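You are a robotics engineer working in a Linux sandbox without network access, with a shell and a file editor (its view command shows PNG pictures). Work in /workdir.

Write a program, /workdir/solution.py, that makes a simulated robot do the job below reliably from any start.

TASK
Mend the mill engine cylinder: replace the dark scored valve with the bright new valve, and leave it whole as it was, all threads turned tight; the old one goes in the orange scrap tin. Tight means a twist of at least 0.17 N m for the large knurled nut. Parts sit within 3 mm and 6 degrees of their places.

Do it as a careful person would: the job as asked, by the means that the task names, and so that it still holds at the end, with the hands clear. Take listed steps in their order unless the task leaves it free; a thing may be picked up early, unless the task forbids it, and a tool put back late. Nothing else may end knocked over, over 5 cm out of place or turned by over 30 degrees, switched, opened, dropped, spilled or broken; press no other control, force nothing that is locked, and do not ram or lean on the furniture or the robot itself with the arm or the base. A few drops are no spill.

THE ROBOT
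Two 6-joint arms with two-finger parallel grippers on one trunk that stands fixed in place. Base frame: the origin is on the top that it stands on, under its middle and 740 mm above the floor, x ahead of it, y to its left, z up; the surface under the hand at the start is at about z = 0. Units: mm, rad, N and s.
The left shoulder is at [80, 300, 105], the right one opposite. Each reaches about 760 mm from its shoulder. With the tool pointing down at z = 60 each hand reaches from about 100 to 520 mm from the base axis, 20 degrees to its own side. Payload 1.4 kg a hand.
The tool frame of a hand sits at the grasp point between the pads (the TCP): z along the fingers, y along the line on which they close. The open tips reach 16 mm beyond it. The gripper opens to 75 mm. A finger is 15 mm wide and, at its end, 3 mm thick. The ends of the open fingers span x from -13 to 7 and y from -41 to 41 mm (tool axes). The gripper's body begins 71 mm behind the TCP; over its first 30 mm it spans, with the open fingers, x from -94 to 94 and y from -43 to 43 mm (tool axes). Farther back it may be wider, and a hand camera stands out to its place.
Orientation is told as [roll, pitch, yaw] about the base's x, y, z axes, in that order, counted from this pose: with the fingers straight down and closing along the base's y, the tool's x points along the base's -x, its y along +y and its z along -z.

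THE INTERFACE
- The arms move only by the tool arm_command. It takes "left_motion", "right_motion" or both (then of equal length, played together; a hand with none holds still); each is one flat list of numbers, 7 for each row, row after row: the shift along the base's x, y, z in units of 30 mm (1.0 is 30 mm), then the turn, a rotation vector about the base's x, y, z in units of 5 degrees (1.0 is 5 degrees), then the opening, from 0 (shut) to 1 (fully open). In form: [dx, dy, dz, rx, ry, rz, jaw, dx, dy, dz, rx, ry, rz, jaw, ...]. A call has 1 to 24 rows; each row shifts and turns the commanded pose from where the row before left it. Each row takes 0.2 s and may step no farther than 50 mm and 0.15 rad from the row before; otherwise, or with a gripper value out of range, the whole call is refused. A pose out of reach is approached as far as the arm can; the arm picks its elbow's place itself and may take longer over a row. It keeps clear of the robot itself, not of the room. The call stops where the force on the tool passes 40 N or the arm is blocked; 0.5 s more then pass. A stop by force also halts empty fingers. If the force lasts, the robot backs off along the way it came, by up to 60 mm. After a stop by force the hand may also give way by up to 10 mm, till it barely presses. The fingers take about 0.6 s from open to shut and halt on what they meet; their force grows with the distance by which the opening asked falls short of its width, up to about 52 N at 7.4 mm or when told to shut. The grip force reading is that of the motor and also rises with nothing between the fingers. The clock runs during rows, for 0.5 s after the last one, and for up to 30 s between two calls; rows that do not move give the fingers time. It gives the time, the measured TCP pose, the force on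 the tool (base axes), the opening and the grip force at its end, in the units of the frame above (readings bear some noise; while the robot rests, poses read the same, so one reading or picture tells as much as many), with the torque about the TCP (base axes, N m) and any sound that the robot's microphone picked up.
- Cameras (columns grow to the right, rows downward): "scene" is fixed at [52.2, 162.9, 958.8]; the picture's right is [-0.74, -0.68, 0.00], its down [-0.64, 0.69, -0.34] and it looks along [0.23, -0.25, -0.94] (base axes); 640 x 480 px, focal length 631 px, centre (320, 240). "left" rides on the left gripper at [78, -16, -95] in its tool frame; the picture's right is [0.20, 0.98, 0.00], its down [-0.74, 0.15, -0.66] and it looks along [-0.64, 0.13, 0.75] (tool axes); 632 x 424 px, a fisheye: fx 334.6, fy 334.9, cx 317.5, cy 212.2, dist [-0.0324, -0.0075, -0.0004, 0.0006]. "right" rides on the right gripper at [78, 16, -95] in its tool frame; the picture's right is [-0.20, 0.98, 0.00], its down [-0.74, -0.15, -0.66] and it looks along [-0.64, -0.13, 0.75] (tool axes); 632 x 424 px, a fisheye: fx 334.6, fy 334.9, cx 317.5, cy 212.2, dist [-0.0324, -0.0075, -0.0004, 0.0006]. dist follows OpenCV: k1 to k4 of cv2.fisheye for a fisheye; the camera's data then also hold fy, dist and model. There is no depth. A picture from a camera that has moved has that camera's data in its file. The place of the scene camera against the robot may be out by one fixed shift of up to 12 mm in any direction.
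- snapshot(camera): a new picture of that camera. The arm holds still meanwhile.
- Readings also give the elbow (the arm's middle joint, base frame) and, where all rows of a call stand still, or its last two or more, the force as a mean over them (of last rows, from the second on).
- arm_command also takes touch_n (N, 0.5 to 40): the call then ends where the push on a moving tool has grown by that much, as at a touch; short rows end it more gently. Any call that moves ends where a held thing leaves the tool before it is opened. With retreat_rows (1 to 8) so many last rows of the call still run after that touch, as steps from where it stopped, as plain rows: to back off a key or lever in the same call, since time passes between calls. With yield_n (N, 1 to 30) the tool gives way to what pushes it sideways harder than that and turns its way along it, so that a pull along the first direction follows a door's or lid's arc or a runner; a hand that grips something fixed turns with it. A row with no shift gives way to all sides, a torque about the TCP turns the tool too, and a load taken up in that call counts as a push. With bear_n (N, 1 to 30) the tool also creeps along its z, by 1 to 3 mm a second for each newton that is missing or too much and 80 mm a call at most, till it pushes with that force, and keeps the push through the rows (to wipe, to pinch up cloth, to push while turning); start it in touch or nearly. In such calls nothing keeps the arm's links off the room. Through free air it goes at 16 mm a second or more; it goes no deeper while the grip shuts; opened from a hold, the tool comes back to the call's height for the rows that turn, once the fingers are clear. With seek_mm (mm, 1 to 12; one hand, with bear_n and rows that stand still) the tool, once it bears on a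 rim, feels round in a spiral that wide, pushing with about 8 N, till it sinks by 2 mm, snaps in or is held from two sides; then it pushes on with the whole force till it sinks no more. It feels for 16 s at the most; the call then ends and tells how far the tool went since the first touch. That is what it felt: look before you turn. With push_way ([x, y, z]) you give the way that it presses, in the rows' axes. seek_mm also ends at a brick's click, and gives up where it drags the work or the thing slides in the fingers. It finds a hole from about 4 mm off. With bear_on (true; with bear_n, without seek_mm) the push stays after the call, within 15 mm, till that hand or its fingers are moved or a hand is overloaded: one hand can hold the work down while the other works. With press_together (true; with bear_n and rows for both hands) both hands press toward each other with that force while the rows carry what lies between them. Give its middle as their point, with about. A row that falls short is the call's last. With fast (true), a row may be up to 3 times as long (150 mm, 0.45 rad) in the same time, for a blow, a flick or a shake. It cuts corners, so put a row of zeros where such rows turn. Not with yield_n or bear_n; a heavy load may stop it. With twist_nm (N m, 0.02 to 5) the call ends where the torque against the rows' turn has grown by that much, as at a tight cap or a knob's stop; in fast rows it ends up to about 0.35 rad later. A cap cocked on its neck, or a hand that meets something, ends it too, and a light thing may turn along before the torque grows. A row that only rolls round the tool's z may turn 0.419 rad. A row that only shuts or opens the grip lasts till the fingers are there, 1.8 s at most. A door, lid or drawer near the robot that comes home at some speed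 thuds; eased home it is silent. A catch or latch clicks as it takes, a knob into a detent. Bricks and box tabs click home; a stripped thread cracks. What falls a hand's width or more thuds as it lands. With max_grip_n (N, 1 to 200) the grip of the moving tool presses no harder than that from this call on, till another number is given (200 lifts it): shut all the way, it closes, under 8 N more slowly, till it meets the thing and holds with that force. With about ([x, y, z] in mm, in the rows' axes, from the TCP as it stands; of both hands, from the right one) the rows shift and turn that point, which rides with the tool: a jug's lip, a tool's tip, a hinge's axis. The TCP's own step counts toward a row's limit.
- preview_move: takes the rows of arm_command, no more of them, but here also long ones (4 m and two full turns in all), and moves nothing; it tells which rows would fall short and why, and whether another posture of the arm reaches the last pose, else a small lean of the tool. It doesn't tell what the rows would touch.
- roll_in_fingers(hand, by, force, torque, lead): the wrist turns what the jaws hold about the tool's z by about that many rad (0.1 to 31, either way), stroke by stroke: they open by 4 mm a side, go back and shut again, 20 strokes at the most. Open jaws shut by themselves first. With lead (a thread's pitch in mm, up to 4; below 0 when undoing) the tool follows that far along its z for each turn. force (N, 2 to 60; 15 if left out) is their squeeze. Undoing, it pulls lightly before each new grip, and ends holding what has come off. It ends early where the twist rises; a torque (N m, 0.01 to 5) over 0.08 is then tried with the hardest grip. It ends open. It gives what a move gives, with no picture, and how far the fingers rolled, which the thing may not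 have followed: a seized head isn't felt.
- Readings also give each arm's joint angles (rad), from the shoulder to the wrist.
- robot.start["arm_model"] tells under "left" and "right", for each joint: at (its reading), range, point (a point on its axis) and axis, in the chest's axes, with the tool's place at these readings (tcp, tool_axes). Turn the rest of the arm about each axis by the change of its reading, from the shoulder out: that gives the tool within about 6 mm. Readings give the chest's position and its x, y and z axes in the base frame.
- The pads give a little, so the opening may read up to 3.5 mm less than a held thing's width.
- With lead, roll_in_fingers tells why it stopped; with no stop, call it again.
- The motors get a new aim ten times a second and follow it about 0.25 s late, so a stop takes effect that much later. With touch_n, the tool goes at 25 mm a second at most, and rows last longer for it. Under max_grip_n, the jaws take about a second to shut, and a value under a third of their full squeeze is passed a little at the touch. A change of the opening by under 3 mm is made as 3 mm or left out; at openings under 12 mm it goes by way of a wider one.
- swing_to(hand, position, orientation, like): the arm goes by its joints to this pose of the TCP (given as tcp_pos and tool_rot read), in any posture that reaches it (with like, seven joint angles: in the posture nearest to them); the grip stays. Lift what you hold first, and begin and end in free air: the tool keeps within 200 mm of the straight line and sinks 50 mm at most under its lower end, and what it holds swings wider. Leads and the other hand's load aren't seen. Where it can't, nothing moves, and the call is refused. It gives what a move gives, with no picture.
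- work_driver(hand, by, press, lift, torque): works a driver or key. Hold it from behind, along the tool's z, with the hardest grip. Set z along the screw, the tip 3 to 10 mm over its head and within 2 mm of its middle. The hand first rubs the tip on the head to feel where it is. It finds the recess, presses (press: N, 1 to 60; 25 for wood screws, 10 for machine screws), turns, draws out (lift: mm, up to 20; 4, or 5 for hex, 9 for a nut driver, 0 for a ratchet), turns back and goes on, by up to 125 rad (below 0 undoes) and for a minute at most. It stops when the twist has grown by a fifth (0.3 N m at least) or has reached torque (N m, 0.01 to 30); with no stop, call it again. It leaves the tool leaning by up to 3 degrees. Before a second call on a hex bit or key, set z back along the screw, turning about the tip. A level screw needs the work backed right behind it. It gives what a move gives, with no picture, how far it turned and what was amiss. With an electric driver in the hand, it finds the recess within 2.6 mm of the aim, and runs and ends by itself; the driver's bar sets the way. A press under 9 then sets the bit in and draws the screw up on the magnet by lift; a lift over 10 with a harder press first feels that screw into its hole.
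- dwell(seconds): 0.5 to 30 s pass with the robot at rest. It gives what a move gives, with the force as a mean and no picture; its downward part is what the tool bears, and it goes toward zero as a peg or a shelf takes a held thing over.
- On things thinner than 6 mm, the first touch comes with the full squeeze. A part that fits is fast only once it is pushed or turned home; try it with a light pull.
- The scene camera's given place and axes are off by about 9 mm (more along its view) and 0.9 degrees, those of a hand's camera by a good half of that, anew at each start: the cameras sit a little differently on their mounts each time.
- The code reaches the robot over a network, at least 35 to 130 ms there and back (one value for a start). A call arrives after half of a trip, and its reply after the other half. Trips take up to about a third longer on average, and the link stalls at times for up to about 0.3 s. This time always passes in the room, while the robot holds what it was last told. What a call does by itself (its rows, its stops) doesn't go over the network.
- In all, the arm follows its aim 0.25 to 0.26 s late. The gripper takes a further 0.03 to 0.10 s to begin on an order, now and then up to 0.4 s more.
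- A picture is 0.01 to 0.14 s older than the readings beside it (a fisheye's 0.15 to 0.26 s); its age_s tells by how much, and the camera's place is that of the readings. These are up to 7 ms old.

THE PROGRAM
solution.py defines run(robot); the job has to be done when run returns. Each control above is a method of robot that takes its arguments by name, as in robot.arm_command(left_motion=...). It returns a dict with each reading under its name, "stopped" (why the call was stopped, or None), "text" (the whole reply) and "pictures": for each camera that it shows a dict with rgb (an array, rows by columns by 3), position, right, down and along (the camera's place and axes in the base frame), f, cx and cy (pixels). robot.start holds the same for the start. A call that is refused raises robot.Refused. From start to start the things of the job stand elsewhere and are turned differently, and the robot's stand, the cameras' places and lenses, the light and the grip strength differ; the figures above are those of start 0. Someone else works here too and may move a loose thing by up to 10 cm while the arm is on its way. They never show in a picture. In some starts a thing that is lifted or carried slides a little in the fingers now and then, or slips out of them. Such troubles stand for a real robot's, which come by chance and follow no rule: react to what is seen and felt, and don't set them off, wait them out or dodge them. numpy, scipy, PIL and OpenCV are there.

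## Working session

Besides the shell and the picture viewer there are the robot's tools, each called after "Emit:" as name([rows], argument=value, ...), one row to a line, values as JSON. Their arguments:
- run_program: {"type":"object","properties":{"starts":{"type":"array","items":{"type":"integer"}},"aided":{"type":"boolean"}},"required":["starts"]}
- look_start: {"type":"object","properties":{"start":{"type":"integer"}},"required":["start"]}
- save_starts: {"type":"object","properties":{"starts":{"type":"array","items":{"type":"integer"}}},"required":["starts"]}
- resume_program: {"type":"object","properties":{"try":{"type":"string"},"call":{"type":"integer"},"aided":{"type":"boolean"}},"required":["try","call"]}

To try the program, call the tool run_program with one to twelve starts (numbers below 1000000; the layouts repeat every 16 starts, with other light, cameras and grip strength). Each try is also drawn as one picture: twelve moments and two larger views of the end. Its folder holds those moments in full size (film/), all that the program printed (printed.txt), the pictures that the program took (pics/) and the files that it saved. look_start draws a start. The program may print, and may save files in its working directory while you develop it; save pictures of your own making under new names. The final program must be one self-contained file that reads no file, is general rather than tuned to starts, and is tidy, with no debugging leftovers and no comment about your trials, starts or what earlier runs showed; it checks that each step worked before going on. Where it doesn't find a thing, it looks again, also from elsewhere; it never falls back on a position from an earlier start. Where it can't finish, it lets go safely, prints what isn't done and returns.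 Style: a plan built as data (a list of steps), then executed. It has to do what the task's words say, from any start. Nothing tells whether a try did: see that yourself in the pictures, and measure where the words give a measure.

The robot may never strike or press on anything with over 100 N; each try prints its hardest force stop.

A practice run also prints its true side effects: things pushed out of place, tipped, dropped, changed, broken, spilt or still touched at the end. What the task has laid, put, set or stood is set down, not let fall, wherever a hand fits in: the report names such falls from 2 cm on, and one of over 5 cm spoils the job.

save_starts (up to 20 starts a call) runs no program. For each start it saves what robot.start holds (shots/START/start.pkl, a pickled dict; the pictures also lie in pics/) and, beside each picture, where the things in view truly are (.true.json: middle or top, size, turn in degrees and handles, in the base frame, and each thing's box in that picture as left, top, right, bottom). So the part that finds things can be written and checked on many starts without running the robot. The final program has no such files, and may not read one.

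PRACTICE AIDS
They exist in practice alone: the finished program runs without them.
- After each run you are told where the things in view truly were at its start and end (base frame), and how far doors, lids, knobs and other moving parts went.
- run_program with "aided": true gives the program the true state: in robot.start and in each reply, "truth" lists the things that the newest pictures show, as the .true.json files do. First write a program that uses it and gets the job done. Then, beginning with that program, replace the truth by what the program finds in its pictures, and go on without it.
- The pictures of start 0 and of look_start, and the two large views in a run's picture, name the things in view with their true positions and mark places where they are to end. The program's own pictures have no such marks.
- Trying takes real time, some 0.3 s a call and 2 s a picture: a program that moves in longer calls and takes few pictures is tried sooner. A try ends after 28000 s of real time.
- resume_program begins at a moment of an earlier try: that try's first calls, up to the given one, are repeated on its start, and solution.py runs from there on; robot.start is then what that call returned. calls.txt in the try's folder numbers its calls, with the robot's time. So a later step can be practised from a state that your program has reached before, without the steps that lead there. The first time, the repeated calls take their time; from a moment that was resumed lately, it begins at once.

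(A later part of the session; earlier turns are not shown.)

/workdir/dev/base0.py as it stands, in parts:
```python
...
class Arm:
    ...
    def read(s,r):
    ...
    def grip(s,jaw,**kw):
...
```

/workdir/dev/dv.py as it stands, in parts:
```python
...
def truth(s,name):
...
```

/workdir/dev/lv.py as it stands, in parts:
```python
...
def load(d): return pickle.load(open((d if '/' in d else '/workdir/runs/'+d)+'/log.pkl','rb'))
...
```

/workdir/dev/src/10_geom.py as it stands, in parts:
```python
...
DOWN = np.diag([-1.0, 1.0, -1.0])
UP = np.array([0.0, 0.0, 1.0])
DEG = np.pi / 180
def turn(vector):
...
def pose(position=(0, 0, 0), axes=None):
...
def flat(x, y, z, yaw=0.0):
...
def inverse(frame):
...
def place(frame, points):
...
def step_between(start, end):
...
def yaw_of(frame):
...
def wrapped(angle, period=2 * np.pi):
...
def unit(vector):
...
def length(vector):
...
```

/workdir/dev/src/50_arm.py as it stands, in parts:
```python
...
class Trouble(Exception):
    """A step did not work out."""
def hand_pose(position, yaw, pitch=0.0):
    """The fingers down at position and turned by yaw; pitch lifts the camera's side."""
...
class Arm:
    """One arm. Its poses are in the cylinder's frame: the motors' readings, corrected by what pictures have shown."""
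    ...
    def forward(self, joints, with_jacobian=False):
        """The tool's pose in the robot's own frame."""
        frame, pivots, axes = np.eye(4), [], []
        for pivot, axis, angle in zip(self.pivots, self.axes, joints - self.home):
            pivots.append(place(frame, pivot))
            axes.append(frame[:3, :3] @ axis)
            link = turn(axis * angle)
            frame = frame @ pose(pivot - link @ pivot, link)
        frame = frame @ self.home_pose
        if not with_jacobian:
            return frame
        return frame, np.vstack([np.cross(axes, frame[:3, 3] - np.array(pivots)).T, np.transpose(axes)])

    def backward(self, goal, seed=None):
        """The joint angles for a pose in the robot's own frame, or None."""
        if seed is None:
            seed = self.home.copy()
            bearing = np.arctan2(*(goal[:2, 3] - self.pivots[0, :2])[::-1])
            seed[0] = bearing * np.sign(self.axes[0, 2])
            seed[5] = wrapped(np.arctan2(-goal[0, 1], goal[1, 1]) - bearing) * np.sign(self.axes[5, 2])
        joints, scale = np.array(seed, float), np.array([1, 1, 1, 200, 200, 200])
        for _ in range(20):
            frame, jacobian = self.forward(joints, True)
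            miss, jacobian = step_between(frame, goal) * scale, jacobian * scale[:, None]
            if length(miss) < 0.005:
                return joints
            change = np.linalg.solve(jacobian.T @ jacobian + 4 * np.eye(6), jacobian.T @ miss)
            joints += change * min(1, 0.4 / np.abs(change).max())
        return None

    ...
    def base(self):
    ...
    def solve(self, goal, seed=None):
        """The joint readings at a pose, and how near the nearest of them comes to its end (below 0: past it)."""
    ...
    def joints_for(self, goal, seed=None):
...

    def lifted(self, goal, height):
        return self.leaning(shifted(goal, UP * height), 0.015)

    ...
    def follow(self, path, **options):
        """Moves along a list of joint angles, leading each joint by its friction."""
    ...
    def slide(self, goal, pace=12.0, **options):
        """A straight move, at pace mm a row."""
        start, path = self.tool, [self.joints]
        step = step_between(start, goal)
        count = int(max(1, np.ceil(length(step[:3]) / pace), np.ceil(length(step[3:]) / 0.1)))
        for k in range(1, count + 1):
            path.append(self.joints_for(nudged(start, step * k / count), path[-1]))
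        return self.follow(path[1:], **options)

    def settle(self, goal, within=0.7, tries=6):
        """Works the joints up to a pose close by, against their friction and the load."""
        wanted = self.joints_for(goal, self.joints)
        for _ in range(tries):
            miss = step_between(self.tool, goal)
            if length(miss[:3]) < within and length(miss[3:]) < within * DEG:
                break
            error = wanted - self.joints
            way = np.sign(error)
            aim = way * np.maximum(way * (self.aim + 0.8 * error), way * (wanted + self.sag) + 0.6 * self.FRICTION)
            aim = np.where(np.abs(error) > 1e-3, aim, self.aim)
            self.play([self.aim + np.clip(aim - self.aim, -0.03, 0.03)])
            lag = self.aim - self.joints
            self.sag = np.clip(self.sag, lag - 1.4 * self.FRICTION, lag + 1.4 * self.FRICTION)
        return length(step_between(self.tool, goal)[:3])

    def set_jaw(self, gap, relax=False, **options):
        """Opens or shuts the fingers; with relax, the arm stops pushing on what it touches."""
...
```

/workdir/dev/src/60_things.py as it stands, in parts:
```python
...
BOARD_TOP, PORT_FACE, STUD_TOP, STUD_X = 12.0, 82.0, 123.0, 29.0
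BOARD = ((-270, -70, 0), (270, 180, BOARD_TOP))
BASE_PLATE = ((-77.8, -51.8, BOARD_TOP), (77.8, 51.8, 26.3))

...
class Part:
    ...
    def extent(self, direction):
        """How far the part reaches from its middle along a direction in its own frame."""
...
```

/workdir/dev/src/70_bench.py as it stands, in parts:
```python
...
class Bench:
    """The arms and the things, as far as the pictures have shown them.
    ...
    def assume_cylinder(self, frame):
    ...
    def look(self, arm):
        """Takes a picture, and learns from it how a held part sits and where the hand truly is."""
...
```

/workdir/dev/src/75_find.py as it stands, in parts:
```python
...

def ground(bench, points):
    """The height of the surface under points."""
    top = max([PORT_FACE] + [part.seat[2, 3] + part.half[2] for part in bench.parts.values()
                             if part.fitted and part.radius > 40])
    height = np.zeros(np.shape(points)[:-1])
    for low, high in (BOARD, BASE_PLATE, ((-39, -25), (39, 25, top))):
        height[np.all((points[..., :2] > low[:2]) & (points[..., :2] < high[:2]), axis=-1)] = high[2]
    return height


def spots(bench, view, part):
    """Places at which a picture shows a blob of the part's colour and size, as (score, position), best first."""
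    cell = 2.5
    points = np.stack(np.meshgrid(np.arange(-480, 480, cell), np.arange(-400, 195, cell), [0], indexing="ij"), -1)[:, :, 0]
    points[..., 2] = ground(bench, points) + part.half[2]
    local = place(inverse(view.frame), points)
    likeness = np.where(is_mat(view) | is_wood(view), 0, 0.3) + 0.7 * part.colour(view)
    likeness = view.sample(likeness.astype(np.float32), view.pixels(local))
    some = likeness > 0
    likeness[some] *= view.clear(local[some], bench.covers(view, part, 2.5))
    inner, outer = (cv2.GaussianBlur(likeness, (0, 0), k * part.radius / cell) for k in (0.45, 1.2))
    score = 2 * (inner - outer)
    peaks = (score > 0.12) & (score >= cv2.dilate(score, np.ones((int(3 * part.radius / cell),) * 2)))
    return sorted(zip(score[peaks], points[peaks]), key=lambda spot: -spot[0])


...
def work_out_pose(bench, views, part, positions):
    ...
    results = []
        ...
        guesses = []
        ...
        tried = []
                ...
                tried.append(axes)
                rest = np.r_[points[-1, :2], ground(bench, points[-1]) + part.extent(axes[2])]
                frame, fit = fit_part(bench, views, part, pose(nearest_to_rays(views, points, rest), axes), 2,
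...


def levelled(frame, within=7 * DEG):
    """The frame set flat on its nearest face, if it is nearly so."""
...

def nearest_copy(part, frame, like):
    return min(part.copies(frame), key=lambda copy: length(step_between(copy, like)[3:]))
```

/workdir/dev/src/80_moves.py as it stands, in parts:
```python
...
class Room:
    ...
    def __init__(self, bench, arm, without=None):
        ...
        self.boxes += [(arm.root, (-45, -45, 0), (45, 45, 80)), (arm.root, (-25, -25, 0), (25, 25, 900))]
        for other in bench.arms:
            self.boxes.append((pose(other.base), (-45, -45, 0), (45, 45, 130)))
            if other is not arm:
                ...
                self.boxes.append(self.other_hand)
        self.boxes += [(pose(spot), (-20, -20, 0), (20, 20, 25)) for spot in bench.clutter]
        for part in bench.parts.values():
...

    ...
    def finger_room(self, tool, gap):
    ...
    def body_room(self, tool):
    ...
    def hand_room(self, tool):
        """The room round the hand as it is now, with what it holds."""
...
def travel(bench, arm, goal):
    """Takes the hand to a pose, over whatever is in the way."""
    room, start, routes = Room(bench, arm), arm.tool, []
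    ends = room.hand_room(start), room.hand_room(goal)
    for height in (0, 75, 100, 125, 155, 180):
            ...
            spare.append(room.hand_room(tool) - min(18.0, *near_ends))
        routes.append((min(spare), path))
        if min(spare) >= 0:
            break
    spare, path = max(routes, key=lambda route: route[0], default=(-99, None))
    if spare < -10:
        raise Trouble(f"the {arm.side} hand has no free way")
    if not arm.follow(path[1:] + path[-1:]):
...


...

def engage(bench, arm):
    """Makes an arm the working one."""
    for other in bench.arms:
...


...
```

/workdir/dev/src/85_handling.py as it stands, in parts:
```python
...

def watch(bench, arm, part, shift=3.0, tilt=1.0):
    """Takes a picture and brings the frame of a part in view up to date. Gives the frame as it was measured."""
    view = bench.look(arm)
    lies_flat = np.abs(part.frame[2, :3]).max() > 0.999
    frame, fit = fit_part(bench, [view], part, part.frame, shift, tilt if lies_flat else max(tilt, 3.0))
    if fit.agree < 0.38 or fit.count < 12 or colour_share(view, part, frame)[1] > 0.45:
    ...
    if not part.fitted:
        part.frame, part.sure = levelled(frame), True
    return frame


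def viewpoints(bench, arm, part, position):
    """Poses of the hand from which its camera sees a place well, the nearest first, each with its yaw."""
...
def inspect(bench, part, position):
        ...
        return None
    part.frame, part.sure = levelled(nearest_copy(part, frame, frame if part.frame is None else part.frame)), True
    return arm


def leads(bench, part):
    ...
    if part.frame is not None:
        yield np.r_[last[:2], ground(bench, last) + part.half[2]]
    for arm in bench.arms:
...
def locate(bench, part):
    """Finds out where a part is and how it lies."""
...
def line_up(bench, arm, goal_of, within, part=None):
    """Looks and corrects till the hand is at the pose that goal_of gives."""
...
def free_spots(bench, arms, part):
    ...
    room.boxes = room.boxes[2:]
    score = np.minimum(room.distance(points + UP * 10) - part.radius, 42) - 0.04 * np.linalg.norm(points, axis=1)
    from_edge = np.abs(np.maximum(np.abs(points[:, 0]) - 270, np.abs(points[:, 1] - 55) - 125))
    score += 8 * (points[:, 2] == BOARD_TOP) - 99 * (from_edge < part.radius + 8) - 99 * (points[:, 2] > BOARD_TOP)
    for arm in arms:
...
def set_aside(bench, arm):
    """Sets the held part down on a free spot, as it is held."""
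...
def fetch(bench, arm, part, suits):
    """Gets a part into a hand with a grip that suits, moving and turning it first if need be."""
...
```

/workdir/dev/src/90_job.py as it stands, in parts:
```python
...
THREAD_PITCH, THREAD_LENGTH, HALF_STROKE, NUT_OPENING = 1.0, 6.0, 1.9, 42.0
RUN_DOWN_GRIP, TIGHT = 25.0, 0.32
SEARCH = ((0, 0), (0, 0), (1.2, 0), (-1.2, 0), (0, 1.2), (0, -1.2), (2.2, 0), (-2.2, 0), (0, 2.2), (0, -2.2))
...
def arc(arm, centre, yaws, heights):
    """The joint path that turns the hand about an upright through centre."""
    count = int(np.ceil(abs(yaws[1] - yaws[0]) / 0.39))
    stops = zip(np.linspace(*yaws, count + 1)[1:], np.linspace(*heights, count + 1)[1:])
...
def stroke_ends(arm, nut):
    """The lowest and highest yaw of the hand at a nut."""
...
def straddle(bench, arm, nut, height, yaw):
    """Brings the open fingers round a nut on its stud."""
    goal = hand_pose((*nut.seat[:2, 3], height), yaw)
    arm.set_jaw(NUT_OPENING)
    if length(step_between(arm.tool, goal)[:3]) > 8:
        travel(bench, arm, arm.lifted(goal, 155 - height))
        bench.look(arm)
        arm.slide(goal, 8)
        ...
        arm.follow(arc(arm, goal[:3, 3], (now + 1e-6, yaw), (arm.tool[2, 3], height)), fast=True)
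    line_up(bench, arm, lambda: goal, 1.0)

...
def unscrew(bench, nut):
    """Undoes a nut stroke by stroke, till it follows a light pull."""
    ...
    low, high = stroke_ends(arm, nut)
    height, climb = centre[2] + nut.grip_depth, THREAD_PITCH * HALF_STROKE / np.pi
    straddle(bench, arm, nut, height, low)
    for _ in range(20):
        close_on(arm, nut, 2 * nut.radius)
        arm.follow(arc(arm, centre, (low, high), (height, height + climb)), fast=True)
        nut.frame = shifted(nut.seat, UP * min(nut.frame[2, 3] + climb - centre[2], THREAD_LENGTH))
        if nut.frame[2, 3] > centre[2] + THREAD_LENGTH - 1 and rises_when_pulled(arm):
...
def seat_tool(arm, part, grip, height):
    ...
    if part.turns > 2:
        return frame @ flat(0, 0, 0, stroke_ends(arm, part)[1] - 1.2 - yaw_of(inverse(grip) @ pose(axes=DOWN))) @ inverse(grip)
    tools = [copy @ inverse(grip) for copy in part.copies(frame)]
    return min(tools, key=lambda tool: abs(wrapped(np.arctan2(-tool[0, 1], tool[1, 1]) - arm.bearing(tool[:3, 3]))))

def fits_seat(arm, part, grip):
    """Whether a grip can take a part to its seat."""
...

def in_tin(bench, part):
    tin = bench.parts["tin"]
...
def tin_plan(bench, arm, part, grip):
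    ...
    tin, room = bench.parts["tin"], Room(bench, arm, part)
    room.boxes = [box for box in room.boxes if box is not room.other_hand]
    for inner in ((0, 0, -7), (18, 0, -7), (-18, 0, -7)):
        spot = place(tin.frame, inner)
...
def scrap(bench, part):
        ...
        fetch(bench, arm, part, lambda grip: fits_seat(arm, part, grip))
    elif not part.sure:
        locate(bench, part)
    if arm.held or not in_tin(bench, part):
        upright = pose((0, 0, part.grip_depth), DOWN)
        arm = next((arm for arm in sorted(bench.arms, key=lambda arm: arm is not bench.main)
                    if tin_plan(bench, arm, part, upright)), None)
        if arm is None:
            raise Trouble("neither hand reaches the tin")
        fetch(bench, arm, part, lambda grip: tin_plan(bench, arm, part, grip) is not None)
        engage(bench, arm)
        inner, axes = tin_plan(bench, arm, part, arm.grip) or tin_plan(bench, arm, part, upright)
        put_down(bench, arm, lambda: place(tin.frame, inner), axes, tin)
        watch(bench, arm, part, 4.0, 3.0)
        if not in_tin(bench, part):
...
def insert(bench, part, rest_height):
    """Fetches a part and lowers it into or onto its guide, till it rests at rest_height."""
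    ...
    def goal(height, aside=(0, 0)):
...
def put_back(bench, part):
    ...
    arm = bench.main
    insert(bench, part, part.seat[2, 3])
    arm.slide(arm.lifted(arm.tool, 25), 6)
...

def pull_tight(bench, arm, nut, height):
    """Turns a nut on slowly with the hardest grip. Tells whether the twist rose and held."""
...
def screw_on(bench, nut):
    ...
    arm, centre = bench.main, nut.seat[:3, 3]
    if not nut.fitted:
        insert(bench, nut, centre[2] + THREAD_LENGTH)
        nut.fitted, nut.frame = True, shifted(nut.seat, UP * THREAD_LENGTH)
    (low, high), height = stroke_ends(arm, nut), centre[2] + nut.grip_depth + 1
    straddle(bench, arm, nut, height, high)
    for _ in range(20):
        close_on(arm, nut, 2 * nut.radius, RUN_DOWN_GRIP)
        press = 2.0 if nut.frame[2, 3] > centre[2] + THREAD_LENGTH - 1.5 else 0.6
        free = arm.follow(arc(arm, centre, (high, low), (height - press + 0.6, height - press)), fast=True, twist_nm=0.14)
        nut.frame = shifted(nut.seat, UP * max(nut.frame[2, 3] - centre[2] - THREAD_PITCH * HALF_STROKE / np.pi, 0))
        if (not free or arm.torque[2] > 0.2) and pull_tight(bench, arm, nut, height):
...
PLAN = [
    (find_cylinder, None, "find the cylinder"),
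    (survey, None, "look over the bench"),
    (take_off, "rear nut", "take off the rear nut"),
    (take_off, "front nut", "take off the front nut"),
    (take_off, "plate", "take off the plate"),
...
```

```bash
cd /workdir/dev; python - <<'E'
import re
def sub(f,a,b,n=1):
    s=open('src/'+f).read();assert a in s,(f,a);open('src/'+f,'w').write(s.replace(a,b) if n==0 else s.replace(a,b,n))
def between(f,a,b,new):
    s=open('src/'+f).read();i=s.index(a);j=s.index(b,i) if b else len(s);open('src/'+f,'w').write(s[:i]+new+s[j:])
between('80_moves.py',"        for other in bench.arms:\n            self.boxes.append((pose(other.base)","        self.boxes += [(pose(spot)","        self.boxes += [(pose(other.base), (-45, -45, 0), (45, 45, 130)) for other in bench.arms]\n")
sub('80_moves.py',"    ends = room.hand_room(start)","    room.boxes += [(other.tool, (-100, -65, -230), (100, 65, 16)) for other in bench.arms if other is not arm]\n    ends = room.hand_room(start)")
sub('80_moves.py','''    """Takes the hand to a pose, over whatever is in the way."""\n''','''    """Takes the hand to a pose, over whatever is in the way."""\n    arm.joints_for(goal)\n''')
sub('85_handling.py',"        room.boxes = [box for box in room.boxes if box is not room.other_hand]\n","",0)
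sub('90_job.py',"    room.boxes = [box for box in room.boxes if box is not room.other_hand]\n","",0)
sub('50_arm.py','''    def lifted(self''','''    def heading(self, tool):
        """The yaw of a hand's pose, counted within half a turn of the arm's bearing."""
        bearing = self.bearing(tool[:3, 3])
        return bearing + wrapped(yaw_of(tool[:3, :3] @ DOWN) - bearing)

    def lifted(self''')
sub('50_arm.py','''        start, path = self.tool, [self.joints]
''','''        self.joints_for(goal, self.joints)
        start, path = self.tool, [self.joints]
''')
between('75_find.py','def ground','def spots','''def ground(bench, points, part):
    """The height of the surface on which a part would lie at these points."""
    top = max([PORT_FACE] + [slab.seat[2, 3] + slab.half[2] for slab in map(bench.parts.get, ("chest", "plate"))
                             if slab.fitted and slab is not part])
    height, tin = np.zeros(np.shape(points)[:-1]), bench.parts["tin"]
    for low, high in (BOARD, BASE_PLATE, ((-39, -25), (39, 25, top))):
        height[np.all((points[..., :2] > low[:2]) & (points[..., :2] < high[:2]), axis=-1)] = high[2]
    if tin.sure and part is not tin:
        height[np.all(np.abs(place(inverse(tin.frame), points)[..., :2]) < TIN_INSIDE, axis=-1)] = tin.frame[2, 3] - 7
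    return height


''')
sub('60_things.py',"BASE_PLATE = (","TIN_INSIDE = (48, 33)\nBASE_PLATE = (")
sub('75_find.py',"ground(bench, points) + part","ground(bench, points, part) + part")
sub('75_find.py',"ground(bench, points[-1])","ground(bench, points[-1], part)")
sub('85_handling.py',"ground(bench, last)","ground(bench, last, part)")
sub('85_handling.py',"ground(bench, points)","ground(bench, points, part)")
sub('85_handling.py','''def watch(bench''','''def note_frame(bench, arm, part, frame):
    """Takes in where a loose part was seen. If it lies flat, its height tells that of the hand."""
    part.frame, part.sure = levelled(frame), True
    error = frame[2, 3] - ground(bench, frame[:3, 3], part) - part.extent(part.frame[2, :3])
    if lies_flat(part.frame) and abs(error) < 7:
        part.frame[2, 3] -= error
        arm.offsets -= np.linalg.solve(arm.forward(arm.joints, True)[1], np.r_[UP * error, 0, 0, 0])


def watch(bench''')
sub('85_handling.py',"    lies_flat = np.abs(part.frame[2, :3]).max() > 0.999\n","")
sub('85_handling.py',"tilt if lies_flat else","tilt if lies_flat(part.frame) else")
sub('85_handling.py',"        part.frame, part.sure = levelled(frame), True\n    return frame","        note_frame(bench, arm, part, frame)\n    return frame")
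sub('85_handling.py',"    part.frame, part.sure = levelled(nearest_copy(part, frame, frame if part.frame is None else part.frame)), True\n    return arm","    note_frame(bench, arm, part, nearest_copy(part, frame, frame if part.frame is None else part.frame))\n    part.fitted = sits_in_place(part, frame)\n    return arm")
sub('75_find.py',"        return frame\n    return nudged","        return frame.copy()\n    return nudged")
sub('75_find.py',"def nearest_copy",'''def lies_flat(frame):
    return np.abs(frame[2, :3]).max() > 0.9999


def sits_in_place(part, frame):
    """Whether a part at this frame is on its seat or, if it is a nut, on its stud."""
    if part.seat is None:
        return False
    miss = step_between(part.seat, nearest_copy(part, frame, part.seat))
    if part.turns > 2:
        return length(miss[:2]) < 3.5 and abs(miss[2] - 3) < 6
    return length(miss[:2]) < 2.5 and abs(miss[2]) < 2 and length(miss[3:]) < 4.5 * DEG


def nearest_copy''')
f='90_job.py'
between(f,"    if length(step_between(arm.tool, goal)[:3]) > 8:","    line_up(bench, arm, lambda: goal, 1.0)",'''    if length(step_between(arm.tool, goal)[:3]) > 10:
        travel(bench, arm, arm.lifted(goal, 155 - height))
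        bench.look(arm)
        arm.slide(goal, 8)
    else:
        arm.follow(arc(arm, goal[:3, 3], (arm.heading(arm.tool), yaw), (height, height)), fast=True)
''')
sub(f,"count = int(np.ceil(abs(yaws[1] - yaws[0]) / 0.39))","count = int(abs(yaws[1] - yaws[0]) / 0.39) + 1")
sub(f,'''    height, climb = centre[2] + nut.grip_depth, THREAD_PITCH * HALF_STROKE / np.pi
    straddle(bench, arm, nut, height, low)
    for _ in range(20):
''','''    for _ in range(20):
        height = nut.frame[2, 3] + nut.grip_depth - 0.5
        straddle(bench, arm, nut, height, low)
''')
sub(f,"(height, height + climb)","(height, height + STROKE_CLIMB)")
sub(f,"nut.frame[2, 3] + climb -","nut.frame[2, 3] + STROKE_CLIMB -")
sub(f,"- THREAD_PITCH * HALF_STROKE / np.pi, 0)","- STROKE_CLIMB, 0)")
sub(f,"RUN_DOWN_GRIP, TIGHT","STROKE_CLIMB = THREAD_PITCH * HALF_STROKE / np.pi\nRUN_DOWN_GRIP, TIGHT")
sub(f,'''        arm.set_jaw(NUT_OPENING)
        height = min(height + 0.75 * climb, centre[2] + nut.grip_depth + 5)
        arm.follow(arc(arm, centre, (high, low), (height, height)), fast=True)
''','')
sub(f,"stroke_ends(arm, part)[1] - 1.2 - yaw_of(inverse(grip) @ pose(axes=DOWN))) @ inverse(grip)","stroke_ends(arm, part)[1] - 0.1 - yaw_of(grip[:3, :3].T @ DOWN)) @ inverse(grip)")
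sub(f,"abs(wrapped(np.arctan2(-tool[0, 1], tool[1, 1]) - arm.bearing(tool[:3, 3])))","abs(arm.heading(tool) - arm.bearing(tool[:3, 3]))")
between(f,'''    engage(bench, arm)
    if part.fitted and part.turns > 2:''',"def in_tin",'''    if not part.sure:
        locate(bench, part)
    engage(bench, arm)
    if part.fitted and part.turns > 2:
        unscrew(bench, part)
    elif part.frame[2, 3] > PORT_FACE:
        fetch(bench, arm, part, lambda grip: not part.fitted or fits_seat(arm, part, grip))
    if arm.held:
        set_aside(bench, arm)
        watch(bench, arm, part, 4.0)


''')
between(f,'''    insert(bench, part, part.seat[2, 3])''',"def pull_tight",'''    if not part.sure:
        locate(bench, part)
    if not part.fitted:
        insert(bench, part, part.seat[2, 3])
        arm.slide(arm.lifted(arm.tool, 25), 6)
        part.frame = nearest_copy(part, part.seat, part.frame)
        if not sits_in_place(part, watch(bench, arm, part, 1.5, 2.5)):
            raise Trouble(f"the {part.name} does not sit right")
    part.fitted, part.frame = True, part.seat


''')
sub(f,'''    if not nut.fitted:
        insert(''','''    if not nut.sure:
        locate(bench, nut)
    if not nut.fitted:
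        insert(''')
sub(f,'''    straddle(bench, arm, nut, height, high)
    for _ in range(20):
''','''    for _ in range(20):
        straddle(bench, arm, nut, height, high)
''')
sub(f,'''            break
        straddle(bench, arm, nut, height, high)
''','''            break
''')
E
cat > dry.py <<'E'
from dv import *
import traceback
LAY=[int(a) for a in sys.argv[1:]] or range(16)
class Refused(Exception): pass
def go(s,vpose=None,tpose=None,verbose=False):
    global watch,inspect,touch_down,rises_when_pulled,pull_tight,calibrate,put_down,grasp
    st=pickle.load(open(f'/workdir/shots/{s}/start.pkl','rb'))
    class R: start=st
    R.Refused=Refused
    allt=[t for f in glob.glob(f'/workdir/shots/{s}/pics/*.true.json') for t in json.load(open(f))['things'] if 'centre' in t]
    g=lambda n:next((t for t in allt if t['name']==n),None)
    c=g('blue valve chest')['centre'];W=flat(c[0],c[1],0,-np.pi/2);Wi=inverse(W)
    B=Bench(R);B.assume_cylinder(W);B.main=B.arms[0];T=[0];notes=[]
    t=g('bright new valve');V=Wi@flat(*t['centre'],t['yaw']*DEG)
    if s==5: V=V@pose(axes=turn((np.pi/2,0,0)))
    if s==7: V=V@pose(axes=turn((np.pi,0,0)))
    if s==9:
        up=unit(np.array([.39,-.35,.85]));V=pose(V[:3,3],turn((0,0,133*DEG))@turn(unit(np.cross(up,UP))*np.arccos(up[2])))
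    t=g('orange scrap tin');truth={'new valve':V if vpose is None else vpose,'tin':Wi@flat(*t['centre'],t['yaw']*DEG) if tpose is None else tpose}
    for k,f in truth.items(): B.parts[k].frame=pose(f[:3,3])
    def play(self,path,**o):
        for j in path:
            over=np.maximum(self.limits[:,0]-j,j-self.limits[:,1]).max()
            if over>0.02: notes.append('limit%.2f'%over)
            T[0]+=0.2
        T[0]+=0.7;self.aim=self.joints=np.clip(path[-1],*self.limits.T);self.gap=self.jaw*75
        if self.jaw==0: self.gap=self.w
        if o.get('twist_nm'): return B.cur.frame[2,3]>119
        return True
    Arm.play=play;Arm.FRICTION=np.zeros(6)
    class VV: agree=1
    Bench.look=lambda s,a:VV
    def close(arm,part,width,force=200): arm.w=width;B.cur=part;arm.set_jaw(0)
    globals()['close_on']=close
    def watch(b,a,p,*k): p.sure=True;return p.frame
    def inspect(b,p,pos):
        arm=b.main
        if length(arm.base[:2]-pos[:2])>490+p.radius: arm=min(b.arms,key=lambda arm:length(arm.base[:2]-pos[:2]))
        engage(b,arm);Y=[]
        for _ in range(2):
            tool,yaw=next((c for c in viewpoints(b,arm,p,pos) if all(abs(c[1]-y)>60*DEG for y in Y)),(None,None))
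            if tool is None: notes.append('1view');break
            Y.append(yaw);travel(b,arm,tool)
        if p.name in truth: p.frame=truth.pop(p.name)
        p.sure=True;return arm
    def touch_down(a,g,m): a.slide(g);T[0]+=2;return 0
    rises_when_pulled=lambda a:True
    pull_tight=lambda *a:True
    def calibrate(b,a): a.calibrated=True;travel(b,a,a.root@hand_pose(a.pivots[0]*(1,1,0)+(170,0,100),0,25*DEG))
    def pd(b,a,sp,ax,h=None):
        p=a.held;_pd(b,a,sp,ax,h);notes.append('%s>%s%s%s'%(p.name[:3],a.side[0],sp()[:2].round().astype(int).tolist(),'' if ax[2,2]<-.999 else '/%.0f'%(np.arccos(-ax[2,2])/DEG)))
    def gr(b,a,p,g):
        z=(p.frame@inverse(g))[2,2]
        if z>-.999 or g[2,3]>p.grip_depth: notes.append('grasp %s/%.0f+%.0f'%(p.name[:3],np.arccos(-z)/DEG,g[2,3]-p.grip_depth))
        _gr(b,a,p,g)
    put_down=pd;grasp=gr;t0=time.time()
    try:
        engage(B,B.main)
        for step,n,_ in PLAN[2:]: step(B,B.parts.get(n))
        ok='OK'
    except Trouble as e: ok='FAIL %s %s: %s'%(step.__name__,n,e);verbose and traceback.print_exc()
    print(s,ok,'%.0fs cpu %.0f'%(T[0],time.time()-t0),*notes,flush=True)
_pd=put_down;_gr=grasp
if __name__=='__main__':
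    for s in LAY: go(s,verbose=len(LAY)==1)
E
python dry.py
```

```text
Traceback (most recent call last):
  File "/workdir/dev/dry.py", line 65, in <module>
    for s in LAY: go(s,verbose=len(LAY)==1)
                  ~~^^^^^^^^^^^^^^^^^^^^^^^
  File "/workdir/dev/dry.py", line 58, in go
    engage(B,B.main)
    ~~~~~~^^^^^^^^^^
  File "/workdir/dev/src/80_moves.py", line 146, in engage
    calibrate(bench, arm)
    ~~~~~~~~~^^^^^^^^^^^^
  File "/workdir/dev/src/80_moves.py", line 125, in calibrate
    shots.append((arm.snap(), arm.gap))
                  ~~~~~~~~^^
  File "/workdir/dev/src/50_arm.py", line 197, in snap
    view = View(self.robot.snapshot(camera=self.side)["pictures"][self.side])
                ^^^^^^^^^^^^^^^^^^^
AttributeError: type object 'R' has no attribute 'snapshot'
```

```bash
cd /workdir/dev; sed -i '1s/.*/exec(open("\/workdir\/dev\/dv.py").read())/' dry.py; python dry.py 2>&1 | cut -c1-330
```

```text
0 FAIL scrap old valve: the left hand has no free way 252s cpu 3 rea>l[-140, 0] fro>l[-130, 70] pla>l[-210, 120] che>l[-90, -140]
1 OK 565s cpu 8 rea>l[-40, 110] fro>l[-140, 30] pla>l[-210, 110] che>l[10, -140] old>l[200, 75]
2 OK 565s cpu 7 rea>l[-140, 0] fro>l[-130, 70] pla>l[0, -140] che>l[-210, 120] old>l[200, 75]/17
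3 OK 578s cpu 10 rea>l[-140, 0] fro>l[-130, 70] pla>l[110, -150] che>l[-40, -180] old>l[200, 75]/17 grasp new/5+0
4 OK 565s cpu 12 rea>l[-140, 0] fro>l[-130, 70] pla>l[0, -140] che>l[-210, 120] old>l[164, 71]/9
5 OK 603s cpu 14 rea>l[-140, 0] fro>l[-130, 70] pla>l[0, -140] che>l[-210, 120] old>l[200, 75]/17 grasp new/30+0 new>l[-210, 10]/40
6 OK 565s cpu 11 rea>l[-140, 0] fro>l[-130, 70] pla>l[0, -140] che>l[-210, 120] old>l[200, 75]/17
7 FAIL put_back new valve: the left hand has no free way 280s cpu 7 rea>l[-140, 0] fro>l[-130, 70] pla>l[0, -140] che>l[-210, 120] old>l[200, 75]/17 grasp new/40+0
8 OK 564s cpu 11 rea>l[-140, 0] fro>l[-130, 70] pla>l[-20, -140] che>l[-210, 120] old>l[200, 75]/17
9 FAIL put_back new valve: the left hand has no free way 281s cpu 5 rea>l[-140, 0] fro>l[-130, 70] pla>l[0, -140] che>l[-210, 120] old>l[153, 67]/9 grasp new/32+0
10 OK 572s cpu 12 rea>l[-140, 0] fro>l[-130, 70] pla>l[20, -140] che>l[150, -150] old>l[200, 75]/9 grasp new/10+0
11 FAIL take_off chest: the left hand has no free way 217s cpu 3 rea>l[-70, 110] fro>l[-140, 40] pla>l[-210, 120]
12 OK 565s cpu 12 rea>l[-140, 0] fro>l[-130, 70] pla>l[0, -140] che>l[-210, 120] old>l[200, 75]/17
13 OK 566s cpu 12 rea>l[-140, 0] fro>l[-130, 70] pla>l[0, -140] che>l[-210, 120] old>l[200, 75]/17 grasp new/15+0
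14 OK 571s cpu 14 rea>l[-140, 0] fro>l[-130, 70] pla>l[20, -140] che>l[150, -150] old>l[151, 66]
15 OK 561s cpu 13 rea>l[0, 110] fro>l[-80, 110] pla>l[-170, 30] che>l[50, -140] old>l[200, 75] 1view
```

```bash
cd /workdir/dev; sed -i 's/- part.radius, 42) - 0.04/- part.radius, 28) - 0.04/; s/score += 8 \* (points/score += 12 * (points/' src/85_handling.py; cp src/80_moves.py /tmp/80.bak; python - <<'E'
s=open('/workdir/dev/src/80_moves.py').read()
s=s.replace("        routes.append((min(spare), path))\n","        routes.append((min(spare), path)); DBG.append((height, round(min(spare)), tools[np.argmin(spare)][:3,3].round(), [round(x) for x in (room.finger_room(tools[np.argmin(spare)],arm.gap),room.body_room(tools[np.argmin(spare)]))]))\n")
s=s.replace("    if spare < -10:\n","    if spare < -3: print('TRAVEL',start[:3,3],start[:3,2],goal[:3,3],goal[:3,2],np.round(ends),*DBG,sep='\\n   ')\n    if spare < -10:\n").replace("    ends = room.hand_room(start)","    DBG=[]\n    ends = room.hand_room(start)")
open('/workdir/dev/src/80_moves.py','w').write(s)
E
python dry.py 0 7 9 11 2>&1 | cut -c1-250; cp /tmp/80.bak src/80_moves.py
```

```text
TRAVEL
   [ -0.  -0. 122.]
   [ 0.  0. -1.]
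   [195.21  72.43  85.13]
   [ 0.38  0.21 -0.9 ]
   [10. 32.]
   (0, -16, array([ 29.,  12., 117.]), [1, 55])
   (75, -16, array([ 29.,  12., 117.]), [1, 55])
   (100, -14, array([ 23.,  10., 120.]), [-1, 58])
   (125, -18, array([ 33.,  13., 121.]), [-2, 59])
   (155, -20, array([197.,  73., 135.]), [31, -2])
   (180, -12, array([198.,  74., 153.]), [23, 6])
0 FAIL scrap old valve: the left hand has no free way 247s cpu 4 rea>l[-120, 0] fro>l[-120, 60] pla>l[-210, 20] che>l[-60, 120]
TRAVEL
   [ 120.53 -116.89   63.58]
   [-0.12  0.63 -0.77]
   [-86.56 102.88  81.03]
   [ 0.53 -0.23 -0.82]
   [20. 41.]
   (0, -44, array([20., 10., 43.]), [-26, -4])
   (75, -45, array([20., 10., 48.]), [-26, -2])
   (100, -43, array([32., -3., 68.]), [-23, 8])
   (125, -33, array([32., -3., 93.]), [-6, 33])
   (155, -20, array([ 33.,  -2., 122.]), [7, 61])
   (180, -19, array([ 35.,  -2., 144.]), [8, 83])
7 FAIL put_back new valve: the left hand has no free way 277s cpu 7 rea>l[-120, 0] fro>l[-120, 60] pla>l[-210, 0] che>l[-190, 120] old>l[200, 75]/17 grasp new/40+0
TRAVEL
   [ 94.13 -88.56  70.64]
   [-0.01  0.52 -0.85]
   [ -0.   -0.  153.5]
   [ 0.  0. -1.]
   [ 8. 17.]
   (0, -21, array([ 28., -13., 127.]), [2, 67])
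   (75, -20, array([ 27., -14., 129.]), [2, 68])
   (100, -19, array([ 26., -15., 135.]), [1, 74])
   (125, -17, array([ 24., -15., 141.]), [4, 80])
   (155, -11, array([ 23., -16., 149.]), [11, 88])
   (180, -10, array([ 94., -89., 125.]), [71, 8])
9 FAIL put_back new valve: the left hand has no free way 277s cpu 5 rea>l[-120, 0] fro>l[-120, 60] pla>l[-210, 0] che>l[-190, 120] old>l[153, 67]/9 grasp new/32+0
TRAVEL
   [ -0.  -0. 122.]
   [ 0.  0. -1.]
   [196.61  73.54  84.61]
   [ 0.27  0.12 -0.96]
   [10. 15.]
   (0, -17, array([ 37.,  14., 124.]), [0, 63])
   (75, -17, array([ 37.,  14., 124.]), [0, 63])
   (100, -17, array([197.,  74., 100.]), [38, -1])
   (125, -23, array([197.,  74., 115.]), [26, -5])
   (155, -27, array([198.,  74., 114.]), [27, -9])
   (180, -28, array([198.,  74., 109.]), [33, -10])
11 FAIL scrap old valve: the left hand has no free way 246s cpu 4 rea>l[-60, 100] fro>l[-120, 20] pla>l[-150, 120] che>l[20, 120]
```

```bash
cd /workdir; ls -la dev dev/src; wc -l dev/src/*; cat dev/mk.sh
```

```text
dev:
total 176
drwxr-xr-x 4 agent agent 4096 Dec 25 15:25 .
drwxr-xr-x 7 agent agent 4096 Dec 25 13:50 ..
-rw-r--r-- 1 agent agent 3784 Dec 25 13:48 base0.py
-rw-r--r-- 1 agent agent  998 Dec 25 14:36 c1.py
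-rw-r--r-- 1 agent agent 1405 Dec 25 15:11 c10.py
-rw-r--r-- 1 agent agent  431 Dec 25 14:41 c2.py
-rw-r--r-- 1 agent agent  402 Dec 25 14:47 c3.py
-rw-r--r-- 1 agent agent 1695 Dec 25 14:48 c4.py
-rw-r--r-- 1 agent agent 1394 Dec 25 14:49 c5.py
-rw-r--r-- 1 agent agent 2043 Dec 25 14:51 c6.py
-rw-r--r-- 1 agent agent 1524 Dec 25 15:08 c7.py
-rw-r--r-- 1 agent agent 1833 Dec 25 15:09 c8.py
-rw-r--r-- 1 agent agent 1170 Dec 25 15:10 c9.py
-rw-r--r-- 1 agent agent 2107 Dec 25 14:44 dbg.py
-rw-r--r-- 1 agent agent 3467 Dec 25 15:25 dry.py
-rw-r--r-- 1 agent agent 1025 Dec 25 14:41 dv.py
-rw-r--r-- 1 agent agent 1450 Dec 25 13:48 e1.py
-rw-r--r-- 1 agent agent  883 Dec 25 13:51 e2.py
-rw-r--r-- 1 agent agent 1106 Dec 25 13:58 e3.py
-rw-r--r-- 1 agent agent 1857 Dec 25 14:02 e4.py
-rw-r--r-- 1 agent agent 1485 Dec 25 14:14 e5.py
-rw-r--r-- 1 agent agent 3035 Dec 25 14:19 e6.py
-rw-r--r-- 1 agent agent 1247 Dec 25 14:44 e7.py
-rw-r--r-- 1 agent agent 2384 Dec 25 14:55 e8.py
-rw-r--r-- 1 agent agent 1101 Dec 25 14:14 ecommon.py
-rw-r--r-- 1 agent agent 4315 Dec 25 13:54 fingba.py
-rw-r--r-- 1 agent agent 2009 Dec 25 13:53 fingfit.py
-rw-r--r-- 1 agent agent 2885 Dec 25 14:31 geo1.py
-rw-r--r-- 1 agent agent  328 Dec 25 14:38 geo2.py
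-rw-r--r-- 1 agent agent 1486 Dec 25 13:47 kin.py
-rwxr-xr-x 1 agent agent   98 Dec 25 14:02 lg.sh
-rw-r--r-- 1 agent agent 1327 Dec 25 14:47 lv.py
-rwxr-xr-x 1 agent agent   71 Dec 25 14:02 mk.sh
-rw-r--r-- 1 agent agent  614 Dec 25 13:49 mont.py
drwxr-xr-x 3 agent agent 4096 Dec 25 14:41 old
drwxr-xr-x 2 agent agent 4096 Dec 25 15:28 src
-rw-r--r-- 1 agent agent 7624 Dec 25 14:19 state.py
-rw-r--r-- 1 agent agent  946 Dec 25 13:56 t1.py
-rw-r--r-- 1 agent agent 1203 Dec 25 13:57 t2.py
-rw-r--r-- 1 agent agent 1211 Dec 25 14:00 t3.py
-rw-r--r-- 1 agent agent  925 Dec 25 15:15 t4.py
-rw-r--r-- 1 agent agent 1022 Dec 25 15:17 t5.py

dev/src:
total 116
drwxr-xr-x 2 agent agent  4096 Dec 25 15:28 .
drwxr-xr-x 4 agent agent  4096 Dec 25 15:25 ..
-rw-r--r-- 1 agent agent  1626 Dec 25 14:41 10_geom.py
-rw-r--r-- 1 agent agent  5305 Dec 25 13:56 20_shape.py
-rw-r--r-- 1 agent agent  8352 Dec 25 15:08 30_view.py
-rw-r--r-- 1 agent agent  1555 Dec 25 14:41 40_calib.py
-rw-r--r-- 1 agent agent  9764 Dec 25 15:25 50_arm.py
-rw-r--r-- 1 agent agent  5210 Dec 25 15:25 60_things.py
-rw-r--r-- 1 agent agent  2571 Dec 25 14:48 65_pose.py
-rw-r--r-- 1 agent agent  5912 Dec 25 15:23 70_bench.py
-rw-r--r-- 1 agent agent  6627 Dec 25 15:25 75_find.py
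-rw-r--r-- 1 agent agent  7315 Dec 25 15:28 80_moves.py
-rw-r--r-- 1 agent agent 14157 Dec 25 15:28 85_handling.py
-rw-r--r-- 1 agent agent 13278 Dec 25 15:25 90_job.py
   71 dev/src/10_geom.py
  116 dev/src/20_shape.py
  153 dev/src/30_view.py
   27 dev/src/40_calib.py
  200 dev/src/50_arm.py
  119 dev/src/60_things.py
   44 dev/src/65_pose.py
  123 dev/src/70_bench.py
  125 dev/src/75_find.py
  157 dev/src/80_moves.py
  323 dev/src/85_handling.py
  322 dev/src/90_job.py
 1780 total
#!/bin/bash
cd /workdir/dev; cat src/*.py dbg.py "$@" > ../solution.py
```

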